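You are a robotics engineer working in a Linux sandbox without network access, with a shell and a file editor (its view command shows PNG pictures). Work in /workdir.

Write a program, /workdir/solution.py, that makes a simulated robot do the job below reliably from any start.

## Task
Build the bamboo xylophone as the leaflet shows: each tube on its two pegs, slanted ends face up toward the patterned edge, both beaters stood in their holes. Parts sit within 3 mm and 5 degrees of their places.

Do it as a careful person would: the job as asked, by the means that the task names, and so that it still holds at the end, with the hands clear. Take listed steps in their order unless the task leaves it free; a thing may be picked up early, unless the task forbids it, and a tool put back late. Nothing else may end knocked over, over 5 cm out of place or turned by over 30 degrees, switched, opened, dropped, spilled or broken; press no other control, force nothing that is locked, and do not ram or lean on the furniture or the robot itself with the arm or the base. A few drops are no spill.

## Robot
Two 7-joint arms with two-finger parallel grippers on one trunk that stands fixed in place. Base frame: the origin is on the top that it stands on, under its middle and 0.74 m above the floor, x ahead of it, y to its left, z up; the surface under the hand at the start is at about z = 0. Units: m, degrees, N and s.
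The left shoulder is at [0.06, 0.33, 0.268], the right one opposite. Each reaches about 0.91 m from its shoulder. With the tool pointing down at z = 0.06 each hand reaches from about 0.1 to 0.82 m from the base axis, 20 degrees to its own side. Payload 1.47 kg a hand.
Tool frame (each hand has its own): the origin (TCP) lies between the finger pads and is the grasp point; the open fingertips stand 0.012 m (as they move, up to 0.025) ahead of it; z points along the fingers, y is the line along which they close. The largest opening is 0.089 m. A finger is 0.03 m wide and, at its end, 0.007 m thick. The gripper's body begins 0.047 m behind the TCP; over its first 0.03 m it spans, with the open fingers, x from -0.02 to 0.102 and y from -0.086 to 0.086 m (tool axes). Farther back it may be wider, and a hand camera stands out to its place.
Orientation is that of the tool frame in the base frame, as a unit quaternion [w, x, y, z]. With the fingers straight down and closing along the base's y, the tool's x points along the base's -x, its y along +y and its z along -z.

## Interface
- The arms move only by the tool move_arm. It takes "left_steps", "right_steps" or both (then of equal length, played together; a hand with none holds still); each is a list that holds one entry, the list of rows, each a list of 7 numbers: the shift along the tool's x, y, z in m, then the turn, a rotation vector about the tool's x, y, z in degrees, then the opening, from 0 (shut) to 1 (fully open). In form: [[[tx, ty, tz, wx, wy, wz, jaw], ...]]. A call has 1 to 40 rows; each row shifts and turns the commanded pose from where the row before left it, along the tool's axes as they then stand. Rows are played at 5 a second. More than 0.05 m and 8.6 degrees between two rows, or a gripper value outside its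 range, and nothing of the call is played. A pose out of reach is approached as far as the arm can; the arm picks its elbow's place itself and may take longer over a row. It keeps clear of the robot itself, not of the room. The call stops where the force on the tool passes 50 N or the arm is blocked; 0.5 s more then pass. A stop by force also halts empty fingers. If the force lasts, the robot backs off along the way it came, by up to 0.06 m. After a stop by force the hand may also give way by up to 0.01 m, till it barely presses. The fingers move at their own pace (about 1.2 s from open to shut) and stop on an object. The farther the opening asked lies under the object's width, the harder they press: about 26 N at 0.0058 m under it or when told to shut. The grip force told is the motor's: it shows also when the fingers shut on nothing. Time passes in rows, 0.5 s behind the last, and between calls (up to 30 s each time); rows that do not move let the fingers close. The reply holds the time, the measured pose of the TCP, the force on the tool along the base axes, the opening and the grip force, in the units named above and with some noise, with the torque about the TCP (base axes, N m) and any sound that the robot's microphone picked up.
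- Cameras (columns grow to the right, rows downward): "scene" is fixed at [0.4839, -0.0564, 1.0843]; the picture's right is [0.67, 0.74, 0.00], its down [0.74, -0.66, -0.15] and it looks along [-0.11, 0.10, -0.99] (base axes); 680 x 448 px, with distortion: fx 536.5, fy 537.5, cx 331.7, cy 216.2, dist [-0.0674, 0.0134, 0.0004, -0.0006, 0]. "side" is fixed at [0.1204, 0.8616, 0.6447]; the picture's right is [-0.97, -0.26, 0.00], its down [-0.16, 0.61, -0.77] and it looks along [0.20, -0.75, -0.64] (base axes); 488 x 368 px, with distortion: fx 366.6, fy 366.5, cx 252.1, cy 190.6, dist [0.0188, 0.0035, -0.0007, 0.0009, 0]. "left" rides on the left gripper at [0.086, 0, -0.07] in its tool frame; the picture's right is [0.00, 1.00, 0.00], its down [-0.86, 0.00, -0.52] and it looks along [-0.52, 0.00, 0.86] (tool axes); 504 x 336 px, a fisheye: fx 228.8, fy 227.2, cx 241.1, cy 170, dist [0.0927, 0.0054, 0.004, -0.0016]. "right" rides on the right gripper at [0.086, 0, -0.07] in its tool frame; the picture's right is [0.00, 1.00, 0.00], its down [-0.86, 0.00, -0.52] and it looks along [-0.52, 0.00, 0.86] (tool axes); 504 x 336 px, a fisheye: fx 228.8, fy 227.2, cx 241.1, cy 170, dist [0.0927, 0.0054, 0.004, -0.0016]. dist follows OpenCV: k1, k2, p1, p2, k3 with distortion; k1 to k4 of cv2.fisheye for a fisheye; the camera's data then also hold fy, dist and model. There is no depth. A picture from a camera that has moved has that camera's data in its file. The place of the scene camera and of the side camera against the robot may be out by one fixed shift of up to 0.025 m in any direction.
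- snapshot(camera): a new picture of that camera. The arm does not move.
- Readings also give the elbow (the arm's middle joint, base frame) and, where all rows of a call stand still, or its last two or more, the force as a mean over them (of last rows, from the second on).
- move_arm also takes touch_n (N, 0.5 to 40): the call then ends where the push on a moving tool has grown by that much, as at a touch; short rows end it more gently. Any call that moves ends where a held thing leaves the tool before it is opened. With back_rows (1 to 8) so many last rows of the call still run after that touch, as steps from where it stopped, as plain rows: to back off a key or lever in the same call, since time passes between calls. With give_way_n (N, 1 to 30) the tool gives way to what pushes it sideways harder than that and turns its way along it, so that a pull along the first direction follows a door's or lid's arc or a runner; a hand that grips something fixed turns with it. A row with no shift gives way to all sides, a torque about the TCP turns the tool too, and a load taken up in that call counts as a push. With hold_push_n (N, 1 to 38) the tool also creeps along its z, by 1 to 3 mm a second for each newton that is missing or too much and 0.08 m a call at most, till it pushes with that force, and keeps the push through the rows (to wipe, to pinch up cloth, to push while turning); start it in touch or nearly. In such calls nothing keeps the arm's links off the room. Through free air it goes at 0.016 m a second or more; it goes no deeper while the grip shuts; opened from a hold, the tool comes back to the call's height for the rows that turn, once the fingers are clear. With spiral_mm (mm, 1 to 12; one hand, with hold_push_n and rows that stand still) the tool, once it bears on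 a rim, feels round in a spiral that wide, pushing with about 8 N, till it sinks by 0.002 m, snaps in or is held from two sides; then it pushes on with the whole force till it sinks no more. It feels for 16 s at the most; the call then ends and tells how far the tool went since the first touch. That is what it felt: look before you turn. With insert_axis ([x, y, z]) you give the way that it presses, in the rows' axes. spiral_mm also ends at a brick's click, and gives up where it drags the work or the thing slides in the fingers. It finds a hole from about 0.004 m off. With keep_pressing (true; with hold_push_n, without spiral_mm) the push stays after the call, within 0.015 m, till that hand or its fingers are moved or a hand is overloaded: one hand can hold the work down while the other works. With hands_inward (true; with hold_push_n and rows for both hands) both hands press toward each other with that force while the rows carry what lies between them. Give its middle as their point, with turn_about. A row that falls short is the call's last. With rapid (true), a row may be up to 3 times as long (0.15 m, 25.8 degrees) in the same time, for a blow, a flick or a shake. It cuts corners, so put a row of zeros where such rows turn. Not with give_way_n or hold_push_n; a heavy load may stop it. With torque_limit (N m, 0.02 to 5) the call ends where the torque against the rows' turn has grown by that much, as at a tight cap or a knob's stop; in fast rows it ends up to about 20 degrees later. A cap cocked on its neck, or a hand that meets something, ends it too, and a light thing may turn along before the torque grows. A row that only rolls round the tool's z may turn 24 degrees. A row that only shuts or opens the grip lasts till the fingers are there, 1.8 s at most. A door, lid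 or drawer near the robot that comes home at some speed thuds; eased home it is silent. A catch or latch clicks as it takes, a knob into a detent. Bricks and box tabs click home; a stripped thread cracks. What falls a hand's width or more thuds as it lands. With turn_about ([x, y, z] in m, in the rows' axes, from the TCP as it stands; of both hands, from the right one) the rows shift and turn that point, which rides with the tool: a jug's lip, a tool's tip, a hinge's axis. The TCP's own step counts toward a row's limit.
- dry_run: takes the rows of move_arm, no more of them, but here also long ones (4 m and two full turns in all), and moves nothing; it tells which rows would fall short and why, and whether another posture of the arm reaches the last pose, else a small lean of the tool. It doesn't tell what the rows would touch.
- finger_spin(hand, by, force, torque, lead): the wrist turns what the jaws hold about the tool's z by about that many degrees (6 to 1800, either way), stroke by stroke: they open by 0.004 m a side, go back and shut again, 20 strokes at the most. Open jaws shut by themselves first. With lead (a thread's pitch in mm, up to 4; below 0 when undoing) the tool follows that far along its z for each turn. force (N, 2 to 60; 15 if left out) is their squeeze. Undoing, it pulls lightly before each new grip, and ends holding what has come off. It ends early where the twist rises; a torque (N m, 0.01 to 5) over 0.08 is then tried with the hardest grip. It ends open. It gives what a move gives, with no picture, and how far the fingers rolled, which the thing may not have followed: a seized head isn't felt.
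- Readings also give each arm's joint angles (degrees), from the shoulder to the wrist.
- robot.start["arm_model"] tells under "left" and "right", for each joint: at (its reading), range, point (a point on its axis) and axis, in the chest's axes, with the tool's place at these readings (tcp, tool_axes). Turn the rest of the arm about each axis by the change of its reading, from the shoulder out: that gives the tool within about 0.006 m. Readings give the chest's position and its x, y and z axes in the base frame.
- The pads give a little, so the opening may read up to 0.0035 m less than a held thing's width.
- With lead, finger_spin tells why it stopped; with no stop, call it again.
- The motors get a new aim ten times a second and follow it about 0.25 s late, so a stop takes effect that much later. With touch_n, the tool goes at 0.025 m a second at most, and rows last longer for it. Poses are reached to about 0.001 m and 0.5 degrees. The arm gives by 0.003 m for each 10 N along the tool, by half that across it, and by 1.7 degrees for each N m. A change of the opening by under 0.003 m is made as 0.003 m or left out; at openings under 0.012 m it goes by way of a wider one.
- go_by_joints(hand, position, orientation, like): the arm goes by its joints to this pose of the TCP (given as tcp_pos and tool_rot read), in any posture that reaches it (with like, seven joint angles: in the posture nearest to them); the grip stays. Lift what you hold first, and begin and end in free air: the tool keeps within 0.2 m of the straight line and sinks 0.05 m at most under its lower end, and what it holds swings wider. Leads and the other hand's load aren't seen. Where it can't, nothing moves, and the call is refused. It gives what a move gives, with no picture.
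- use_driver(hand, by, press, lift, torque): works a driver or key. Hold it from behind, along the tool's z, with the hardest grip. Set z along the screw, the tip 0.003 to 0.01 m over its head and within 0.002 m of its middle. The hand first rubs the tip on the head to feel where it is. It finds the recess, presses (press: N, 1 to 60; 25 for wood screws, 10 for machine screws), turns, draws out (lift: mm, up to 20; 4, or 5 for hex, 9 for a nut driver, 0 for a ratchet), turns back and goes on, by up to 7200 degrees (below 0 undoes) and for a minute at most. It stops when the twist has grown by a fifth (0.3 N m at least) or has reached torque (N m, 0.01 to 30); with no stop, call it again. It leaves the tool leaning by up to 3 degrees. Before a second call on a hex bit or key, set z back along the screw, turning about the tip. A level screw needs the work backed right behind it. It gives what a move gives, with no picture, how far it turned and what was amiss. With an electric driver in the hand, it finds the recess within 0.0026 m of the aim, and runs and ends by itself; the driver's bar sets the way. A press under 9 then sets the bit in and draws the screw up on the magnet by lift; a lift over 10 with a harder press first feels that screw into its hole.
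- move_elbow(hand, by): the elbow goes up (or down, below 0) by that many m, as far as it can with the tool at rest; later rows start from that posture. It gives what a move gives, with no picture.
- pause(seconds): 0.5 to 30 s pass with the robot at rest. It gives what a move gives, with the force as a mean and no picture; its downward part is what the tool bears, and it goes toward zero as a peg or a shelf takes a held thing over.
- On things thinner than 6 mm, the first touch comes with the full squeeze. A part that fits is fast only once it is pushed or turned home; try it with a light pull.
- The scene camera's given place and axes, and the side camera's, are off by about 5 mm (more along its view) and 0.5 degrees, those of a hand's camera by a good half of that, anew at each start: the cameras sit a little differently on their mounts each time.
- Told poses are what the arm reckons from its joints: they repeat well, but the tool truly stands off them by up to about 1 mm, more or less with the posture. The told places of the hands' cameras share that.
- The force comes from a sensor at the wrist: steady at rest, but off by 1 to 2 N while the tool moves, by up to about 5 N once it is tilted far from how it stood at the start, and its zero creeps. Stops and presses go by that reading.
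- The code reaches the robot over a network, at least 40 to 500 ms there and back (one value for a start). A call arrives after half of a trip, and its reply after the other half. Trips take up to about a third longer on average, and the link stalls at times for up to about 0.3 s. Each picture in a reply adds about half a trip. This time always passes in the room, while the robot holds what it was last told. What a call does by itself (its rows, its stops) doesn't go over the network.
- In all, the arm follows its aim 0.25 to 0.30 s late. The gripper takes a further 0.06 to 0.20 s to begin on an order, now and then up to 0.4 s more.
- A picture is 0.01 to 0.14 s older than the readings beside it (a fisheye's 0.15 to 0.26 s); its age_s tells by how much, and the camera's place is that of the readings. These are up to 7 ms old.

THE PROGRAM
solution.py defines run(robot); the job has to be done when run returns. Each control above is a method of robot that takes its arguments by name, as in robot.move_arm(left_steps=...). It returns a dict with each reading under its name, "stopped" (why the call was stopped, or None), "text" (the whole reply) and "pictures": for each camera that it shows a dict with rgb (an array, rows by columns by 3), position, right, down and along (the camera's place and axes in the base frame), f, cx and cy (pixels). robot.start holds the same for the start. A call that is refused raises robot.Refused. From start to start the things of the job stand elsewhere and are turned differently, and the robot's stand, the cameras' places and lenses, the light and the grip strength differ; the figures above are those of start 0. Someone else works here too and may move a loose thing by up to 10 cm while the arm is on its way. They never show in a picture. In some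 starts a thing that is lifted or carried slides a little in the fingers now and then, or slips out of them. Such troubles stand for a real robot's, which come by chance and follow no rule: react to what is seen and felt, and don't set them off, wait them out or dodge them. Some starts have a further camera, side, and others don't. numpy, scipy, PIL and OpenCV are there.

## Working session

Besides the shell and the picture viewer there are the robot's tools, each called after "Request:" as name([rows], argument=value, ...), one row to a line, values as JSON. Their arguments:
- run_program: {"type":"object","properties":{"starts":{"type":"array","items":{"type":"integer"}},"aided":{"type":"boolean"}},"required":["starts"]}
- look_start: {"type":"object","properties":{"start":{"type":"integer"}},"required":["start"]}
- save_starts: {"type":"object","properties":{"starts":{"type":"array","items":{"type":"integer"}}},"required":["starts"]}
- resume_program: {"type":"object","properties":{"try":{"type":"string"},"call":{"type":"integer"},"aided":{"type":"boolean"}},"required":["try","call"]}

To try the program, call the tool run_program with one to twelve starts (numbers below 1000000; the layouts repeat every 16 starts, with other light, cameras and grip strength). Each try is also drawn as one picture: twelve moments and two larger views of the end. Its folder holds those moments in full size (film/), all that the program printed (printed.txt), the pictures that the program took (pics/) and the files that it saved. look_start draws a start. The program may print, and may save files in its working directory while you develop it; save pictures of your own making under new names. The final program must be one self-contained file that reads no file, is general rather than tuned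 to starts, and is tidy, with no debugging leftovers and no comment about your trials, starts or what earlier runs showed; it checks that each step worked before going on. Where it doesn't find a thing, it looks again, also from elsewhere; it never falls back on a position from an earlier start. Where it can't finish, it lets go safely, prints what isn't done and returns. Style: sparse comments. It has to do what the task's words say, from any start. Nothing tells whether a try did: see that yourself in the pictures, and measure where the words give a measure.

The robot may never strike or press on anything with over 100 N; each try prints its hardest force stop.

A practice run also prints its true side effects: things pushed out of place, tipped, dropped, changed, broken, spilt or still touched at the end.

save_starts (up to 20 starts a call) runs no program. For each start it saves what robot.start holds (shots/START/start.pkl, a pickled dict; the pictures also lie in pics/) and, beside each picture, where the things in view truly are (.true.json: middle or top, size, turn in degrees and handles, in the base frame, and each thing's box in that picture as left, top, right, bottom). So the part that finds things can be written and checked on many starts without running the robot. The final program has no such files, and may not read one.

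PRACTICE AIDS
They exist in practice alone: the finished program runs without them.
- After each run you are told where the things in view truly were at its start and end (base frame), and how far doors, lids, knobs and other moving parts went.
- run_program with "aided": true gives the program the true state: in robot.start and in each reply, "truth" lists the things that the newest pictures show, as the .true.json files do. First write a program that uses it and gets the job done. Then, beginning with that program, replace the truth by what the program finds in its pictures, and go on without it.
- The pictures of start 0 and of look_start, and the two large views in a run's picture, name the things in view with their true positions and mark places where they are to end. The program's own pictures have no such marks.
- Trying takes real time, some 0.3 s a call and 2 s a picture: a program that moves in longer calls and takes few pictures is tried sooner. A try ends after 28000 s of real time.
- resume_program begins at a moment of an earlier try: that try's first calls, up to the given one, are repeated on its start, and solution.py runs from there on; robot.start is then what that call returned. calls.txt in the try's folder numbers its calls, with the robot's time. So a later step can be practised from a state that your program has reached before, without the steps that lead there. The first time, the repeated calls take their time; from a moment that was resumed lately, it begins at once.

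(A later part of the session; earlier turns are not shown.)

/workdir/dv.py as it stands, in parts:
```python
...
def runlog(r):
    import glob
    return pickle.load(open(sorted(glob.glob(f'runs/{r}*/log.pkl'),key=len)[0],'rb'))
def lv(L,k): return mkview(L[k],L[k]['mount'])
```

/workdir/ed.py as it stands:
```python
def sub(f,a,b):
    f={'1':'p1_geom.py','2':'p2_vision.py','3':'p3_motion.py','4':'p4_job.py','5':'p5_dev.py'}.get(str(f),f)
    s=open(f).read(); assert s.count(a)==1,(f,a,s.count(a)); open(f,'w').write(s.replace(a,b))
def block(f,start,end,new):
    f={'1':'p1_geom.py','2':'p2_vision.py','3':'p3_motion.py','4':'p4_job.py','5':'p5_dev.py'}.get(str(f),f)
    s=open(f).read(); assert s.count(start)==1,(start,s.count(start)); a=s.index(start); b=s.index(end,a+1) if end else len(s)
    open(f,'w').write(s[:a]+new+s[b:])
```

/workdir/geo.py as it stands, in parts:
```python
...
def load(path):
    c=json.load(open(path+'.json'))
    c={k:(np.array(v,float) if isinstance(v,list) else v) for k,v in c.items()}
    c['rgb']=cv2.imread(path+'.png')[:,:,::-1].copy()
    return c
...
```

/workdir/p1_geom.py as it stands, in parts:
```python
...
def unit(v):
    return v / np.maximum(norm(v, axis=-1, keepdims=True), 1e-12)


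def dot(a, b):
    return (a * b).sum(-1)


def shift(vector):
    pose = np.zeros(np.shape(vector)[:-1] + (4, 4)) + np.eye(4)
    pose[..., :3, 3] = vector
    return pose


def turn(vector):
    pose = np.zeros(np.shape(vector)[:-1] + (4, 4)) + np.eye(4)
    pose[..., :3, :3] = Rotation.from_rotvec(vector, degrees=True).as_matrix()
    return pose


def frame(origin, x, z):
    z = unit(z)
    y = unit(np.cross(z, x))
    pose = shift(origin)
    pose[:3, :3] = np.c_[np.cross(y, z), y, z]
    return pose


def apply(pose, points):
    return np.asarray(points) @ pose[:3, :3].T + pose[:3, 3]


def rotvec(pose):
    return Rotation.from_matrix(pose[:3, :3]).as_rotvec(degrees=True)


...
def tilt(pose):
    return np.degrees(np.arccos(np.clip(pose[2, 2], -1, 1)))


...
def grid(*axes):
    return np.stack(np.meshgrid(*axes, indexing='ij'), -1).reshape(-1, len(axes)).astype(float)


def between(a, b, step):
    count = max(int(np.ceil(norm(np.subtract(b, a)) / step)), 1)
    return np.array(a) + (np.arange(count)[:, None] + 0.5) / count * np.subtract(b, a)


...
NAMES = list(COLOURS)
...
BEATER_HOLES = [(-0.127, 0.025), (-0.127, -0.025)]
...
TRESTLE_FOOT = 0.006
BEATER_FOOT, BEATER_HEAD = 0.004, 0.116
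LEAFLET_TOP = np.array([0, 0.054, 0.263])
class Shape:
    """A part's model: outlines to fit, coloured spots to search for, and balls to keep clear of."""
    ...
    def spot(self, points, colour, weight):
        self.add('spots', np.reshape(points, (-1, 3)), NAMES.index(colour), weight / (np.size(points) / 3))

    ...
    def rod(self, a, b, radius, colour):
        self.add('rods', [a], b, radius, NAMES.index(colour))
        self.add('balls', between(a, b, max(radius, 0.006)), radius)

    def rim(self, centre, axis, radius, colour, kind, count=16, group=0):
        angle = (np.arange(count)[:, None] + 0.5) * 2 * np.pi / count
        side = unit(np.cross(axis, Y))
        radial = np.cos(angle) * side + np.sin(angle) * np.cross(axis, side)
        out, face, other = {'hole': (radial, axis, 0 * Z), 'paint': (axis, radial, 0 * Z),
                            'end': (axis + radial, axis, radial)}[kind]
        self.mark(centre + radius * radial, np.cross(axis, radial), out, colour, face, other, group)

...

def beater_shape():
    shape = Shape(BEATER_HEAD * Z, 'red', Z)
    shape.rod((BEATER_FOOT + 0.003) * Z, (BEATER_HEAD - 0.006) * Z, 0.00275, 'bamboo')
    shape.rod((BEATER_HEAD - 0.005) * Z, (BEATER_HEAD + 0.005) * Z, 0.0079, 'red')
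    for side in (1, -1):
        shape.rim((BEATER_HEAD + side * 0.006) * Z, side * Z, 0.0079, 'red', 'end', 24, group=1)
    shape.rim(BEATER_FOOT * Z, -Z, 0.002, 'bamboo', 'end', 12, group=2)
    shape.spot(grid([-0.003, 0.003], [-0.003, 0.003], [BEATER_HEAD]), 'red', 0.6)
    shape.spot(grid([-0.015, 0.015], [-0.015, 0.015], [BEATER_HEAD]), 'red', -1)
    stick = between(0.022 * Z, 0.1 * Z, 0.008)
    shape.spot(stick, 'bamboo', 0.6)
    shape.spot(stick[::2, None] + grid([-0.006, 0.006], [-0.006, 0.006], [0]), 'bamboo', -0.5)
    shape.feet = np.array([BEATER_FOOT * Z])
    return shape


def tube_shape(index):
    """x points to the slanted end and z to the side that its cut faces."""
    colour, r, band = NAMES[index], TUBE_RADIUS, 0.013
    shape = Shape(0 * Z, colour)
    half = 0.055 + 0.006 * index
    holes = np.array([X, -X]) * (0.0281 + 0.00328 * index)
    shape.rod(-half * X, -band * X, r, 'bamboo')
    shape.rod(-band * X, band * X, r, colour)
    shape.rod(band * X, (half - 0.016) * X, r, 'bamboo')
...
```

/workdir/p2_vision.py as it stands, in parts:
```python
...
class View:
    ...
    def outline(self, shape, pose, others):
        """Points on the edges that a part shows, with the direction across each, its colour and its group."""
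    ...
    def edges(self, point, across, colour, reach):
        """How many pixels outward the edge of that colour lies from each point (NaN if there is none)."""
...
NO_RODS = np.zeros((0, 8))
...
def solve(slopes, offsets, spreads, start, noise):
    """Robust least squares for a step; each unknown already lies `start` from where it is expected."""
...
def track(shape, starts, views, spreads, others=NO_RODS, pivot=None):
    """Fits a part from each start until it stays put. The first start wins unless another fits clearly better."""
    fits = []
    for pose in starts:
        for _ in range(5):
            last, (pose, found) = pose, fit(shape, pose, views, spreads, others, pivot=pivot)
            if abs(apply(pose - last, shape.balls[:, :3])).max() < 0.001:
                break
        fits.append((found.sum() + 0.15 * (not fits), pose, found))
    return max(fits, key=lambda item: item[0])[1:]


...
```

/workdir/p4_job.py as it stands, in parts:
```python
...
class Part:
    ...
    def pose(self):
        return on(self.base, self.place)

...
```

View /workdir/start0/pics/000_scene.png

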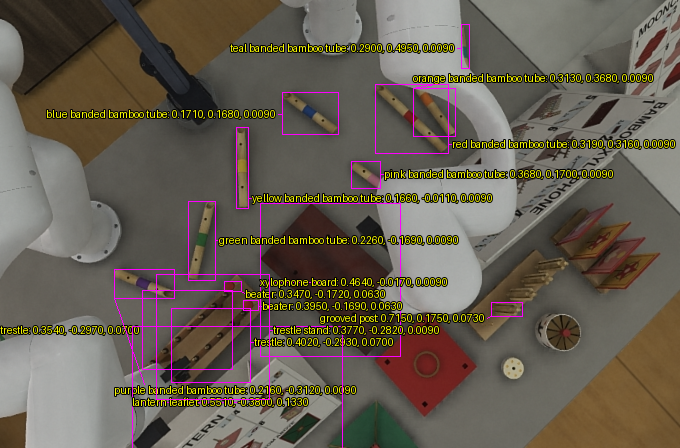

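```bash
cd /workdir && cat > e20.py <<'E'
from dv import *
L=runlog('014_start11')
print(len(L))
for t in L[4]['truth']:
    if t['name']=='beater': print(t)
for k,p in enumerate(L):
    bs=[t for t in p['truth'] if t['name']=='beater']
    print(k,p['name'],p['holding'] is not None,[(t['centre'],t['tilt'],t['foot_top_z']) for t in bs])
E
python3 e20.py | cut -c1-600 | head -70; cat pv.py zm.py
```

```text
56
{'name': 'beater', 'centre': [0.325, -0.139, 0.063], 'size': [0.016, 0.016, 0.118], 'yaw': -88.0, 'tilt': 3, 'foot_top_z': [0.004, 0.123]}
{'name': 'beater', 'centre': [0.322, 0.211, 0.087], 'size': [0.016, 0.016, 0.118], 'yaw': -48.0, 'tilt': 0, 'foot_top_z': [0.028, 0.146]}
0 right False [([0.328, -0.137, 0.063], 2, [0.004, 0.122]), ([0.376, -0.136, 0.063], 2, [0.004, 0.122])]
1 right False [([0.328, -0.137, 0.063], 2, [0.004, 0.122]), ([0.376, -0.136, 0.063], 2, [0.004, 0.122])]
2 right True [([0.325, -0.139, 0.063], 3, [0.004, 0.123]), ([0.376, -0.135, 0.099], 3, [0.039, 0.158])]
3 right True [([0.325, -0.139, 0.063], 3, [0.004, 0.123]), ([0.329, 0.205, 0.095], 10, [0.035, 0.155])]
4 right True [([0.325, -0.139, 0.063], 3, [0.004, 0.123]), ([0.322, 0.211, 0.087], 0, [0.028, 0.146])]
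5 right True [([0.325, -0.139, 0.063], 3, [0.004, 0.123]), ([0.323, 0.211, 0.077], 1, [0.018, 0.136])]
6 right True [([0.325, -0.139, 0.063], 3, [0.004, 0.123]), ([0.323, 0.21, 0.063], 1, [0.004, 0.122])]
7 right False [([0.325, -0.139, 0.063], 3, [0.004, 0.123]), ([0.327, 0.206, 0.063], 6, [0.003, 0.123])]
8 right False [([0.325, -0.139, 0.063], 3, [0.004, 0.123]), ([0.327, 0.206, 0.063], 6, [0.003, 0.123])]
9 right False [([0.325, -0.139, 0.063], 3, [0.004, 0.123]), ([0.327, 0.206, 0.063], 6, [0.003, 0.123])]
10 right True [([0.326, -0.14, 0.098], 3, [0.039, 0.158]), ([0.327, 0.206, 0.063], 6, [0.003, 0.123])]
11 right True [([0.372, 0.206, 0.094], 2, [0.035, 0.154]), ([0.327, 0.206, 0.063], 6, [0.003, 0.123])]
12 right True [([0.373, 0.208, 0.085], 1, [0.026, 0.145]), ([0.327, 0.206, 0.063], 6, [0.003, 0.123])]
13 right True [([0.373, 0.208, 0.063], 0, [0.004, 0.122]), ([0.328, 0.206, 0.063], 6, [0.003, 0.123])]
14 right False [([0.374, 0.208, 0.063], 0, [0.004, 0.122]), ([0.328, 0.206, 0.063], 7, [0.003, 0.123])]
15 left False [([0.374, 0.208, 0.063], 0, [0.004, 0.122]), ([0.328, 0.206, 0.063], 7, [0.003, 0.123])]
16 left False [([0.374, 0.208, 0.063], 0, [0.004, 0.122]), ([0.328, 0.206, 0.063], 7, [0.003, 0.123])]
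17 left True [([0.374, 0.208, 0.063], 0, [0.004, 0.122]), ([0.328, 0.204, 0.097], 7, [0.038, 0.157])]
18 left True [([0.374, 0.208, 0.063], 0, [0.004, 0.122]), ([0.325, 0.209, 0.096], 1, [0.037, 0.155])]
19 left True [([0.374, 0.208, 0.063], 0, [0.004, 0.122]), ([0.324, 0.209, 0.087], 0, [0.028, 0.146])]
20 left True [([0.374, 0.208, 0.063], 0, [0.004, 0.122]), ([0.325, 0.21, 0.077], 0, [0.018, 0.136])]
21 left True [([0.374, 0.208, 0.063], 0, [0.004, 0.122]), ([0.324, 0.21, 0.075], 0, [0.016, 0.134])]
22 left True [([0.374, 0.208, 0.063], 0, [0.004, 0.122]), ([0.323, 0.21, 0.064], 1, [0.005, 0.123])]
23 left False [([0.374, 0.208, 0.063], 0, [0.004, 0.122]), ([0.324, 0.21, 0.063], 0, [0.004, 0.122])]
24 left False [([0.374, 0.208, 0.063], 0, [0.004, 0.122]), ([0.324, 0.21, 0.063], 0, [0.004, 0.122])]
25 left False [([0.374, 0.208, 0.063], 0, [0.004, 0.122]), ([0.324, 0.21, 0.063], 0, [0.004, 0.122])]
26 left True [([0.374, 0.208, 0.098], 0, [0.039, 0.157]), ([0.324, 0.21, 0.063], 0, [0.004, 0.122])]
27 left True [([0.368, 0.208, 0.084], 2, [0.025, 0.144]), ([0.324, 0.21, 0.063], 0, [0.004, 0.122])]
28 left True [([0.367, 0.207, 0.077], 2, [0.018, 0.136]), ([0.324, 0.21, 0.063], 0, [0.004, 0.122])]
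29 left True [([0.365, 0.207, 0.077], 1, [0.018, 0.136]), ([0.324, 0.21, 0.063], 0, [0.004, 0.122])]
30 left True [([0.365, 0.208, 0.077], 1, [0.018, 0.136]), ([0.324, 0.21, 0.063], 0, [0.004, 0.122])]
31 left True [([0.363, 0.208, 0.077], 0, [0.018, 0.136]), ([0.324, 0.21, 0.063], 0, [0.004, 0.122])]
32 left True [([0.364, 0.208, 0.077], 2, [0.018, 0.136]), ([0.324, 0.21, 0.063], 0, [0.004, 0.122])]
33 left True [([0.363, 0.207, 0.077], 2, [0.018, 0.136]), ([0.324, 0.21, 0.063], 0, [0.004, 0.122])]
34 left True [([0.364, 0.207, 0.077], 5, [0.017, 0.137]), ([0.324, 0.21, 0.063], 0, [0.004, 0.122])]
35 left True [([0.364, 0.208, 0.077], 7, [0.017, 0.137]), ([0.324, 0.21, 0.063], 0, [0.004, 0.122])]
36 left True [([0.374, 0.207, 0.063], 1, [0.004, 0.122]), ([0.324, 0.21, 0.063], 0, [0.004, 0.122])]
37 left False [([0.378, 0.207, 0.063], 6, [0.003, 0.123]), ([0.324, 0.21, 0.063], 0, [0.004, 0.122])]
38 left False [([0.378, 0.207, 0.063], 6, [0.003, 0.123]), ([0.324, 0.21, 0.063], 0, [0.004, 0.122])]
39 left False [([0.378, 0.207, 0.063], 6, [0.003, 0.123]), ([0.324, 0.21, 0.063], 0, [0.004, 0.122])]
40 left True [([0.378, 0.207, 0.063], 5, [0.003, 0.123]), ([0.323, 0.21, 0.098], 0, [0.039, 0.157])]
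41 left True [([0.378, 0.207, 0.063], 5, [0.003, 0.123]), ([0.324, 0.211, 0.095], 1, [0.036, 0.154])]
42 left True [([0.378, 0.207, 0.063], 5, [0.003, 0.123]), ([0.324, 0.211, 0.087], 1, [0.028, 0.146])]
43 left True [([0.378, 0.207, 0.063], 6, [0.003, 0.123]), ([0.325, 0.21, 0.077], 1, [0.018, 0.136])]
44 left True [([0.378, 0.207, 0.063], 6, [0.003, 0.123]), ([0.325, 0.211, 0.077], 1, [0.018, 0.136])]
45 left True [([0.378, 0.207, 0.063], 6, [0.003, 0.123]), ([0.324, 0.21, 0.063], 0, [0.004, 0.122])]
46 left False [([0.378, 0.207, 0.063], 6, [0.003, 0.123]), ([0.324, 0.21, 0.063], 0, [0.004, 0.122])]
47 left False [([0.378, 0.207, 0.063], 6, [0.003, 0.123]), ([0.324, 0.21, 0.063], 0, [0.004, 0.122])]
48 left False [([0.378, 0.207, 0.063], 6, [0.003, 0.123]), ([0.324, 0.21, 0.063], 0, [0.004, 0.122])]
49 left True [([0.379, 0.207, 0.098], 5, [0.038, 0.157]), ([0.324, 0.21, 0.063], 0, [0.004, 0.122])]
50 left True [([0.375, 0.206, 0.096], 0, [0.037, 0.155]), ([0.324, 0.21, 0.063], 0, [0.004, 0.122])]
51 left True [([0.375, 0.207, 0.087], 0, [0.028, 0.147]), ([0.324, 0.21, 0.063], 0, [0.004, 0.122])]
52 left True [([0.375, 0.207, 0.077], 1, [0.018, 0.136]), ([0.324, 0.21, 0.063], 0, [0.004, 0.122])]
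53 left True [([0.376, 0.206, 0.077], 0, [0.018, 0.136]), ([0.324, 0.21, 0.063], 0, [0.004, 0.122])]
54 left True [([0.373, 0.207, 0.063], 0, [0.004, 0.122]), ([0.324, 0.21, 0.063], 0, [0.004, 0.122])]
55 left False [([0.378, 0.208, 0.063], 6, [0.003, 0.123]), ([0.324, 0.21, 0.063], 0, [0.004, 0.122])]
# pv.py run scale cols pic[:names[:from]] ...
from dv import *
import sys
L=runlog(sys.argv[1]); s=float(sys.argv[2]); ims=[]
for a in sys.argv[4:]:
    a=a.split(':'); k=int(a[0]); v=lv(L,k); P=L[min(int(a[2]) if len(a)>2 else k+1,len(L)-1)]['parts']
    names=[n for n in P if len(a)>1 and any(x and x in n for x in a[1].split(','))]
    im=draw(v,[(SH[n],P[n]) for n in names if P[n] is not None],s=s,crop=False); cv2.putText(im,str(k),(5,20),0,0.7,(0,255,255),2); ims.append(im)
sheet(ims,'o',cols=int(sys.argv[3]))
# zm.py run scale cols pic:x0,y0,x1,y1 ...   (raw zoom)
from dv import *
import sys
L=runlog(sys.argv[1]); s=float(sys.argv[2]); ims=[]
for a in sys.argv[4:]:
    k,b=a.split(':'); b=list(map(int,b.split(',')))
    im=gam(np.asarray(L[int(k)]['rgb'])[b[1]:b[3],b[0]:b[2]]); im=np.ascontiguousarray(cv2.resize(im,None,fx=s,fy=s,interpolation=cv2.INTER_CUBIC))
    cv2.putText(im,k,(5,20),0,0.7,(0,255,255),2); ims.append(im)
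sheet(ims,'o',cols=int(sys.argv[3]))
```

```bash
cd /workdir && python3 pv.py 014_start11 1.3 3 0:beater 1:beater 2:beater 4:beater 6:beater 7:beater 19:beater 22:beater 23:beater
```

```text
(no output)
```

View /workdir/v/o.png

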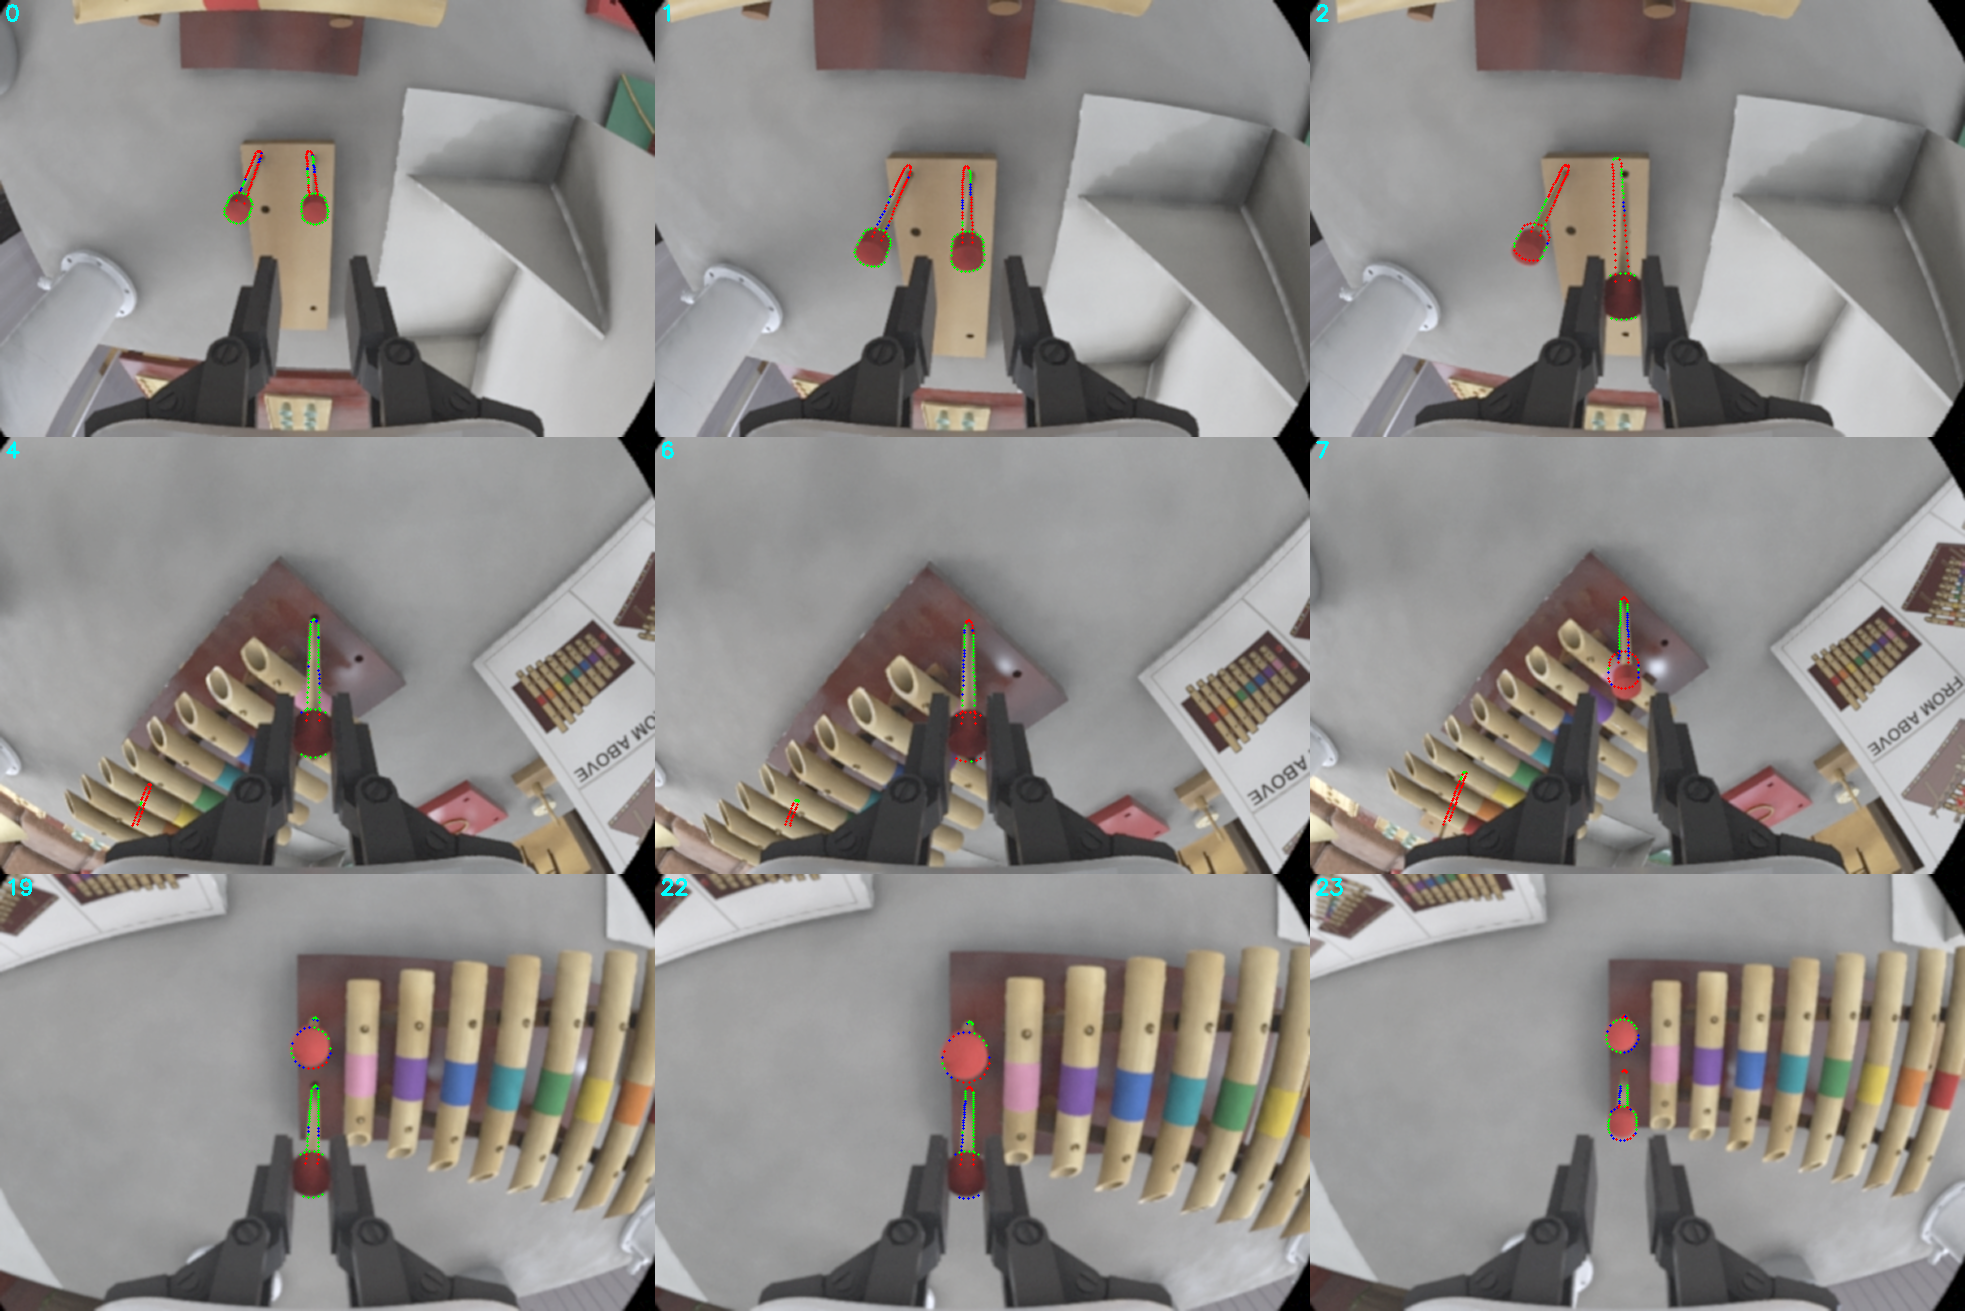

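```bash
cd /workdir && cat > e21.py <<'E'
from dv import *
from scipy.optimize import minimize
L=runlog('014_start11')
def head(r,z0,z1):
    s=Shape(0.116*Z,'red',Z)
    s.rod((z0+.001)*Z,(z1-.001)*Z,r,'red')
    s.rim(z1*Z,Z,r,'red','end',24,group=1); s.rim(z0*Z,-Z,r,'red','end',24,group=1)
    return s
sets={'b1':([23,24,25,26,27,28,30,36,37,38,39,46,47,48,49,50,51,54,55],(0.324,0.210)),'b2':([14,15,16,17,18,19,20,22,23,24,25],(0.374,0.208))}
V={k:lv(L,k) for k in range(len(L))}
for name,(ks,xy) in sets.items():
    x=np.array([xy[0],xy[1],0.0079,0.110,0.122])
    for it in range(6):
        A=[];b=[];K=[]
        for k in ks:
            v=V[k]; s=head(*x[2:]); pose=shift([x[0],x[1],0])
            P,N,C,G=v.outline(s,pose,NO_RODS)
            if len(P)<5: continue
            off,px=v.edges(P,N,C,4 if it<2 else 2); ok=~np.isnan(off)
            rad=unit((P-pose[:3,3])*(1,1,0)); top=P[:,2]>x[4]-1e-6; bot=P[:,2]<x[3]+1e-6
            A.append((np.c_[N[:,0],N[:,1],dot(N,rad),N[:,2]*bot,N[:,2]*top]/px[:,None])[ok]); b.append(off[ok]); K+= [k]*ok.sum()
        A=np.vstack(A); b=np.concatenate(b); K=np.array(K)
        step,rest=solve(A,b,np.ones(5)*0.01,np.zeros(5),0.5); x+=step
    print(name,x*1000,np.median(abs(rest)),len(b),[(k,round(float(np.mean(rest[K==k])),2)) for k in ks if (K==k).any()])
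for k in (14,23,46): print(apply(L[k]['parts']['board'],np.c_[BEATER_HOLES,[0,0]])*1000)
import json,glob
for s in range(16):
    f=glob.glob(f'shots/{s}/pics/*scene.true.json') or glob.glob(f'shots/{s}/**/*scene*true.json',recursive=True)
    t=json.load(open(f[0])); t=t['things'] if isinstance(t,dict) else t
    print(s,[(b.get('tilt'),b['centre']) for b in t if b['name']=='beater'])
E
python3 e21.py; python3 zm.py 014_start11 10 3 1:200,160,260,215 4:215,125,270,180 7:215,120,270,205 19:215,145,270,200 20:215,145,270,200 21:215,145,270,200
```

```text
b1 [324.14 210.33   7.78 107.37 118.99] 0.20809531855902708 449 [(23, 0.13), (24, 0.03), (25, 0.05), (26, -0.02), (27, -0.05), (28, -0.05), (30, -0.06), (36, 0.01), (37, 0.21), (38, 0.07), (39, -0.01), (46, 0.05), (47, -0.07), (48, 0.04), (49, -0.06), (50, -0.29), (51, 0.05), (54, -0.04), (55, 0.03)]
b2 [373.74 207.73   7.96 107.28 118.76] 0.20629489502513665 293 [(14, 0.0), (15, -0.06), (16, 0.15), (17, -0.05), (18, -0.11), (19, -0.12), (20, -0.08), (22, -0.04), (23, -0.03), (24, 0.17), (25, 0.13)]
[[373.43 206.66   0.11]
 [323.49 209.13   0.12]]
[[373.44 207.11  -0.19]
 [323.52 209.92  -0.19]]
[[373.5  206.38  -0.42]
 [323.58 209.11  -0.44]]
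0 [(2, [0.347, -0.172, 0.063]), (2, [0.395, -0.169, 0.063])]
1 [(2, [0.337, -0.125, 0.063]), (2, [0.385, -0.126, 0.063])]
2 [(2, [0.326, -0.223, 0.063]), (2, [0.373, -0.214, 0.063])]
3 [(2, [0.326, -0.111, 0.063]), (2, [0.374, -0.109, 0.063])]
4 [(2, [0.346, -0.394, 0.063]), (2, [0.394, -0.394, 0.063])]
5 [(2, [0.357, -0.17, 0.063]), (2, [0.402, -0.187, 0.063])]
6 [(2, [0.344, -0.136, 0.063]), (2, [0.392, -0.131, 0.063])]
7 [(2, [0.354, -0.165, 0.063]), (2, [0.401, -0.174, 0.063])]
8 [(2, [0.363, -0.137, 0.063]), (2, [0.411, -0.135, 0.063])]
9 [(2, [0.353, -0.207, 0.063]), (2, [0.401, -0.211, 0.063])]
10 [(2, [0.315, -0.415, 0.063]), (2, [0.359, -0.432, 0.063])]
11 [(2, [0.328, -0.137, 0.063]), (2, [0.376, -0.136, 0.063])]
12 [(2, [0.35, -0.097, 0.063]), (2, [0.397, -0.103, 0.063])]
13 [(2, [0.317, -0.129, 0.063]), (2, [0.364, -0.119, 0.063])]
14 [(2, [0.345, 0.097, 0.063]), (2, [0.392, 0.09, 0.063])]
15 [(2, [0.37, -0.201, 0.063]), (2, [0.418, -0.202, 0.063])]
```

View /workdir/v/o.png

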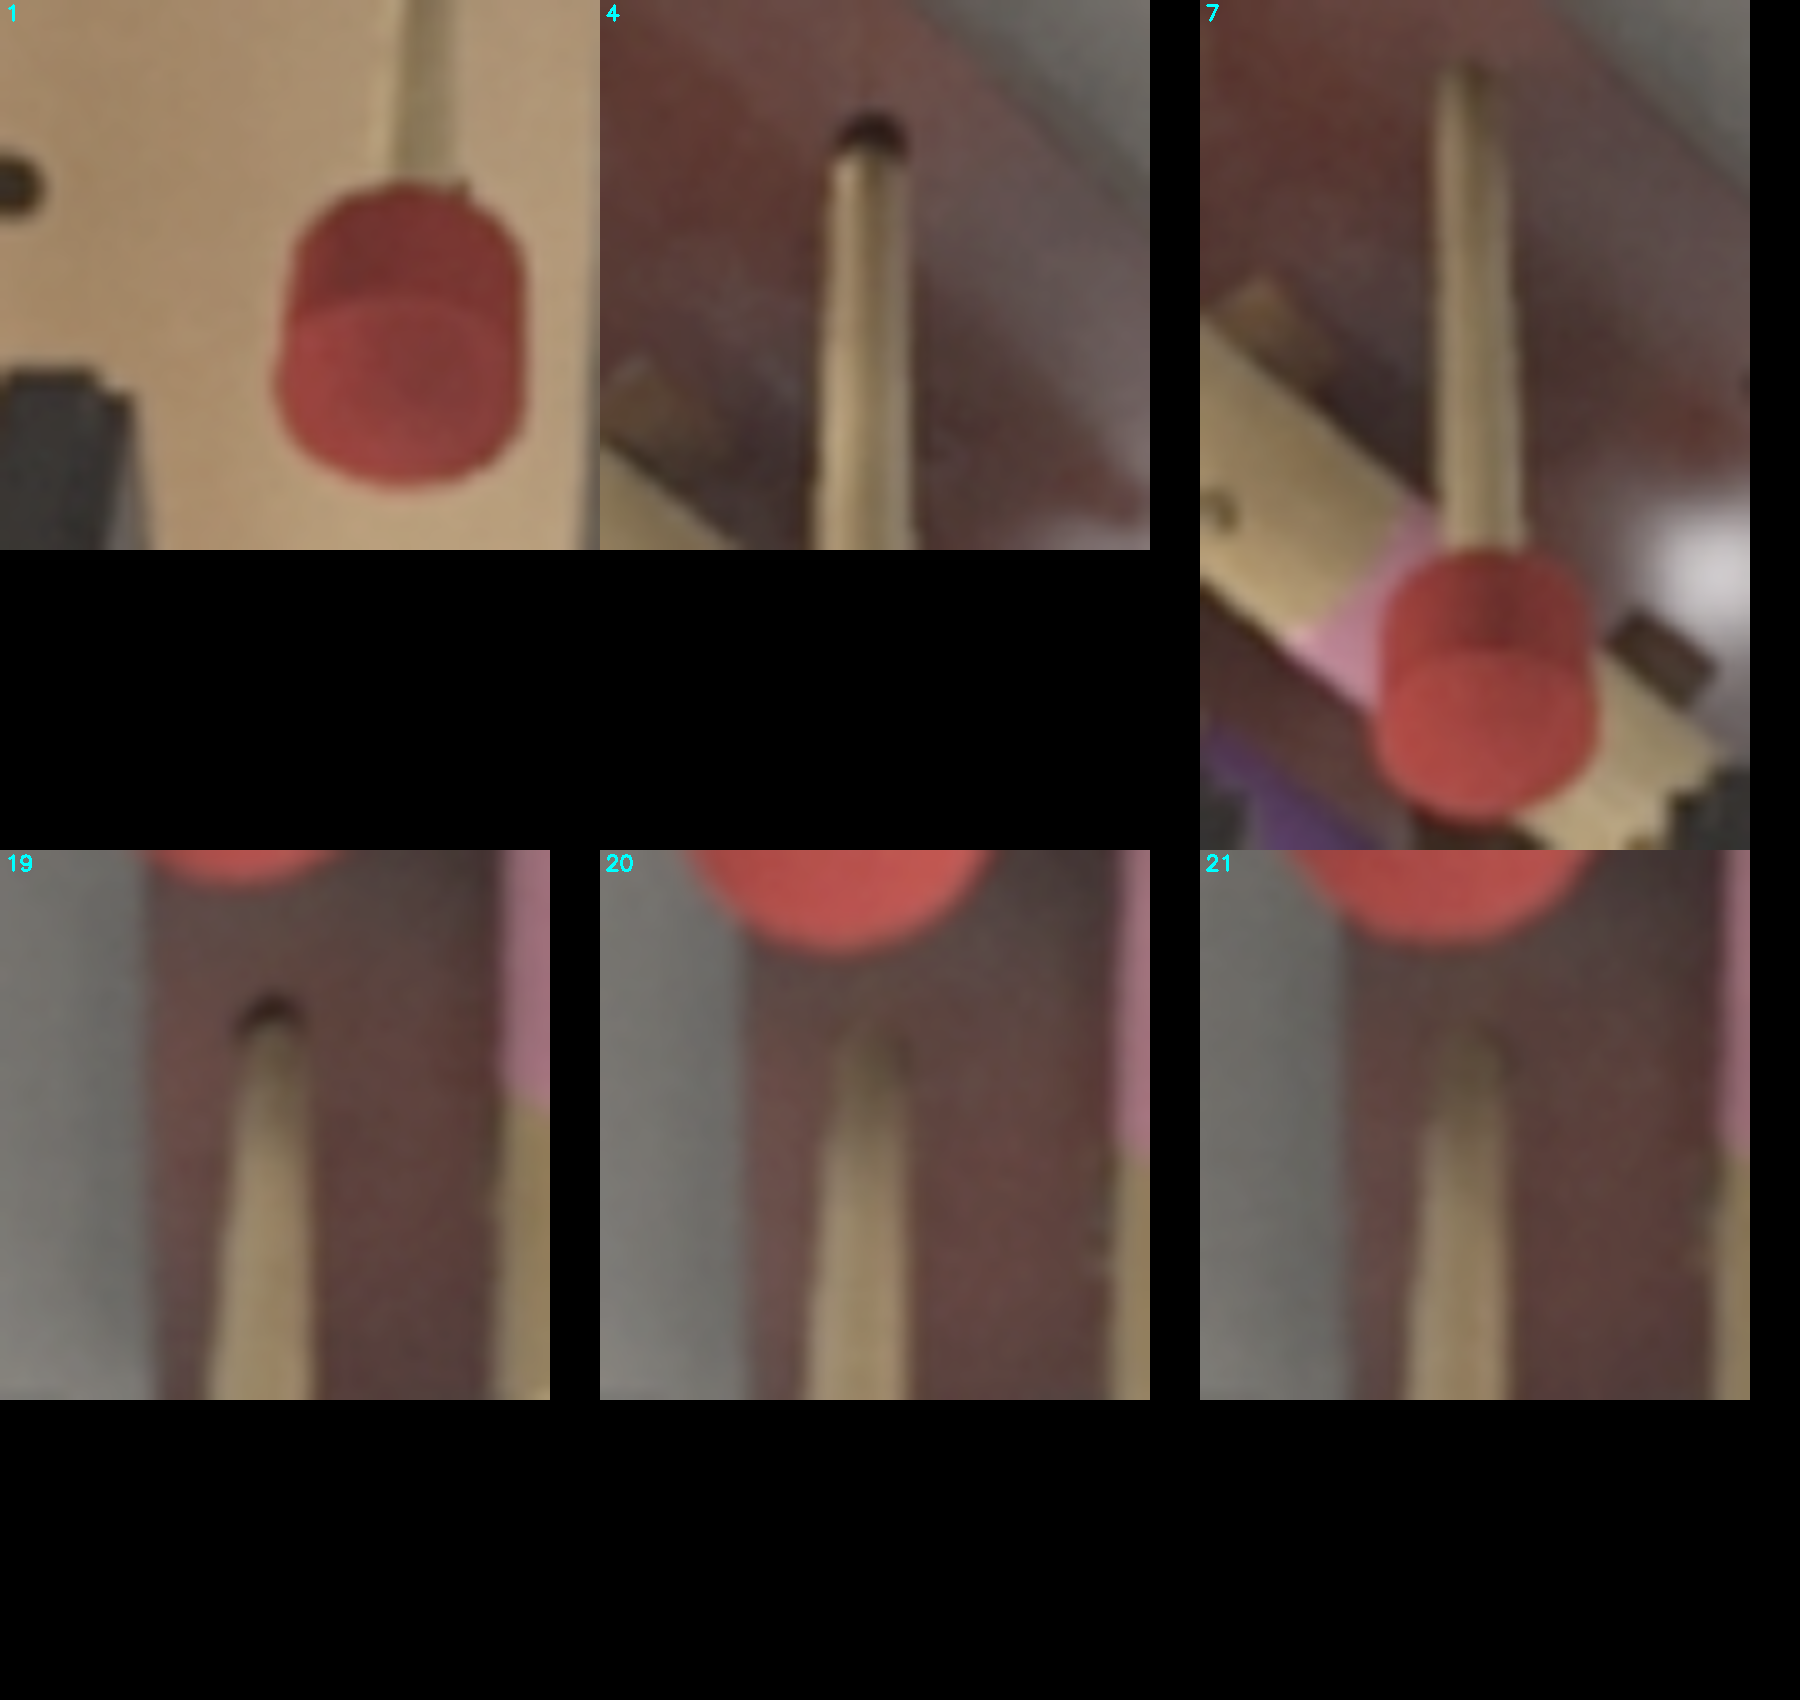

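```bash
cd /workdir && mkdir -p bak/c6 && cp p?_*.py bak/c6/ && cat ed.py && cat > e22.py <<'E'
from ed import *
sub(1,"BEATER_FOOT, BEATER_HEAD = 0.004, 0.116","BEATER_FOOT, BEATER_HEAD = 0.004, 0.1131")
block(1,"def beater_shape():","def tube_shape",'''def head_shape():
    shape = Shape(BEATER_HEAD * Z, 'red', Z)
    shape.rod((BEATER_HEAD - 0.005) * Z, (BEATER_HEAD + 0.005) * Z, 0.0079, 'red')
    for side in (1, -1):
        shape.rim((BEATER_HEAD + side * 0.0058) * Z, side * Z, 0.0079, 'red', 'end', 24, group=1)
    return shape


def beater_shape():
    shape = head_shape()
    shape.rod((BEATER_FOOT + 0.003) * Z, (BEATER_HEAD - 0.006) * Z, 0.0029, 'bamboo')
    shape.rim((BEATER_FOOT + 0.0018) * Z, -Z, 0.0027, 'bamboo', 'end', 12, group=2)
    shape.spot(grid([-0.003, 0.003], [-0.003, 0.003], [BEATER_HEAD]), 'red', 0.6)
    shape.spot(grid([-0.015, 0.015], [-0.015, 0.015], [BEATER_HEAD]), 'red', -1)
    stick = between(0.022 * Z, 0.1 * Z, 0.008)
    shape.spot(stick, 'bamboo', 0.6)
    shape.spot(stick[::2, None] + grid([-0.006, 0.006], [-0.006, 0.006], [0]), 'bamboo', -0.5)
    shape.feet = np.array([BEATER_FOOT * Z])
    return shape


''')
sub(2,"fits.append((found.sum() + 0.15 * (not fits), pose, found))","fits.append((found[0] * (1 + found[2]) + found[1] + 0.15 * (not fits), pose, found))")
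E
python3 e22.py; sed -n '/^def head_shape/,/^def tube_shape/p' p1_geom.py | tail -8; cat > e23.py <<'E'
from dv import *
L=runlog('014_start11')
sh=beater_shape()
print('stick radius check')
for k in (3,4,5,11,12,18,19,20,21,27,28,29,41,42,43,44,50,51,52,53):
    v=lv(L,k); p=L[k]; T=v.tool
    est=T@L[k+1]['holding'] if L[k+1]['holding'] is not None else T@p['holding']
    t=min([t for t in p['truth'] if t['name']=='beater'],key=lambda t:norm(t['centre']-apply(est,0.063*Z)))
    pose=shift(t['centre']-apply(est,0.063*Z))@est
    for it in range(3):
        c=apply(pose,sh.centre); pivot=inv(pose)@frame(c,T[:3,0],c-v.eye)
        pose,found=track(sh,[pose],[v],(2,1,0.01,1.5,3,1.5),pivot=pivot)
        c=apply(pose,sh.centre); s=unit(c-v.eye); pose=shift(s*(t['centre'][2]-apply(pose,0.063*Z)[2])/s[2])@pose
    P,N,C,G=v.outline(sh,pose,NO_RODS); off,px=v.edges(P,N,C,2); st=(G==0)&(C==NAMES.index('bamboo'))
    print(k,found,'true-est (tool)',(t['centre']-apply(pose,0.063*Z))@T[:3,:3]*1000,'tilt',t['tilt'],round(tilt(pose),1),'dr %.2f'%(np.nanmedian((off*px)[st])*1000),'head in tool',apply(inv(T)@pose,sh.centre)*1000, 'pitch', rotvec(inv(T@turn(Y*180))@pose)[:2] if 0 else np.degrees((T[:3,:3].T@pose[:3,2])[:2]))
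E
python3 e23.py
```

```text
def sub(f,a,b):
    f={'1':'p1_geom.py','2':'p2_vision.py','3':'p3_motion.py','4':'p4_job.py','5':'p5_dev.py'}.get(str(f),f)
    s=open(f).read(); assert s.count(a)==1,(f,a,s.count(a)); open(f,'w').write(s.replace(a,b))
def block(f,start,end,new):
    f={'1':'p1_geom.py','2':'p2_vision.py','3':'p3_motion.py','4':'p4_job.py','5':'p5_dev.py'}.get(str(f),f)
    s=open(f).read(); assert s.count(start)==1,(start,s.count(start)); a=s.index(start); b=s.index(end,a+1) if end else len(s)
    open(f,'w').write(s[:a]+new+s[b:])
    stick = between(0.022 * Z, 0.1 * Z, 0.008)
    shape.spot(stick, 'bamboo', 0.6)
    shape.spot(stick[::2, None] + grid([-0.006, 0.006], [-0.006, 0.006], [0]), 'bamboo', -0.5)
    shape.feet = np.array([BEATER_FOOT * Z])
    return shape


def tube_shape(index):
stick radius check
3 [0.82 0.8  0.67] true-est (tool) [ 0.43 -0.29 -0.08] tilt 10 9.4 dr 0.17 head in tool [-0.51 -0.08 15.98] pitch [-0.56 -0.74]
4 [0.87 0.8  0.67] true-est (tool) [ 1.08 -0.08  0.  ] tilt 0 0.4 dr 0.38 head in tool [-0.61  0.16 16.1 ] pitch [-0.37 -0.44]
5 [0.85 0.8  0.56] true-est (tool) [0.53 0.15 0.  ] tilt 1 0.5 dr 0.40 head in tool [-0.51  0.25 16.  ] pitch [-0.07 -0.14]
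11 [0.84 0.67 0.67] true-est (tool) [ 1.14  0.11 -0.1 ] tilt 2 1.7 dr 0.12 head in tool [-1.32  0.25 17.19] pitch [-3.26 -0.06]
12 [0.87 0.73 0.67] true-est (tool) [ 0.76 -0.18 -0.03] tilt 1 1.1 dr 0.09 head in tool [-1.49  0.05 17.38] pitch [-3.26 -0.25]
18 [0.84 0.8  0.67] true-est (tool) [ 0.32 -0.45  0.07] tilt 1 0.5 dr 0.18 head in tool [-2.47 -0.06 18.77] pitch [10.14 -1.1 ]
19 [0.84 0.79 0.67] true-est (tool) [0.23 0.72 0.03] tilt 0 0.2 dr 0.22 head in tool [-2.83 -0.13 19.11] pitch [10.44 -1.12]
20 [0.84 0.79 0.38] true-est (tool) [1.23 0.25 0.23] tilt 0 1.4 dr 0.50 head in tool [-2.28 -0.17 18.62] pitch [11.91 -0.76]
21 [0.84 0.79 0.62] true-est (tool) [0.39 0.4  0.07] tilt 0 0.4 dr 0.46 head in tool [-2.64 -0.15 18.95] pitch [10.94 -0.79]
27 [0.87 0.4  0.62] true-est (tool) [ 0.38 -0.18  0.02] tilt 2 2.4 dr 0.34 head in tool [-1.46 -0.07 18.8 ] pitch [0.09 0.24]
28 [0.85 0.47 0.5 ] true-est (tool) [0.33 0.6  0.02] tilt 2 1.6 dr 0.32 head in tool [-1.36 -0.08 18.87] pitch [1.42 0.26]
29 [0.85 0.53 0.62] true-est (tool) [-0.57  0.41 -0.04] tilt 1 0.9 dr 0.35 head in tool [-1.61 -0.12 18.84] pitch [3.14 0.63]
41 [0.82 0.79 0.56] true-est (tool) [-0.45 -0.52  0.03] tilt 1 0.9 dr 0.12 head in tool [-1.96 -0.23 17.83] pitch [-3.8  -0.42]
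42 [0.84 0.79 0.67] true-est (tool) [-0.01 -0.51  0.  ] tilt 1 0.6 dr 0.10 head in tool [-2.19 -0.27 18.04] pitch [-3.58 -0.45]
43 [0.84 0.79 0.67] true-est (tool) [-0.07  0.37  0.  ] tilt 1 0.4 dr 0.20 head in tool [-2.26 -0.3  18.04] pitch [-3.37 -0.4 ]
44 [0.84 0.79 0.67] true-est (tool) [-0.2  -0.03  0.01] tilt 1 0.4 dr 0.25 head in tool [-2.23 -0.25 18.04] pitch [-3.38 -0.24]
50 [0.84 0.6  0.62] true-est (tool) [-0.03  0.19 -0.  ] tilt 0 0.3 dr 0.37 head in tool [ 9.51 -0.04 19.41] pitch [5.25 0.49]
51 [0.84 0.8  0.62] true-est (tool) [ 0.43 -0.01  0.04] tilt 0 0.2 dr 0.41 head in tool [ 9.41 -0.16 19.57] pitch [5.42 0.36]
52 [0.84 0.8  0.62] true-est (tool) [ 0.29 -0.07  0.03] tilt 1 0.2 dr 0.41 head in tool [ 9.94 -0.11 18.94] pitch [5.78 0.4 ]
53 [0.84 0.8  0.62] true-est (tool) [0.27 0.17 0.03] tilt 0 0.1 dr 0.41 head in tool [ 9.72 -0.16 19.22] pitch [5.98 0.36]
```

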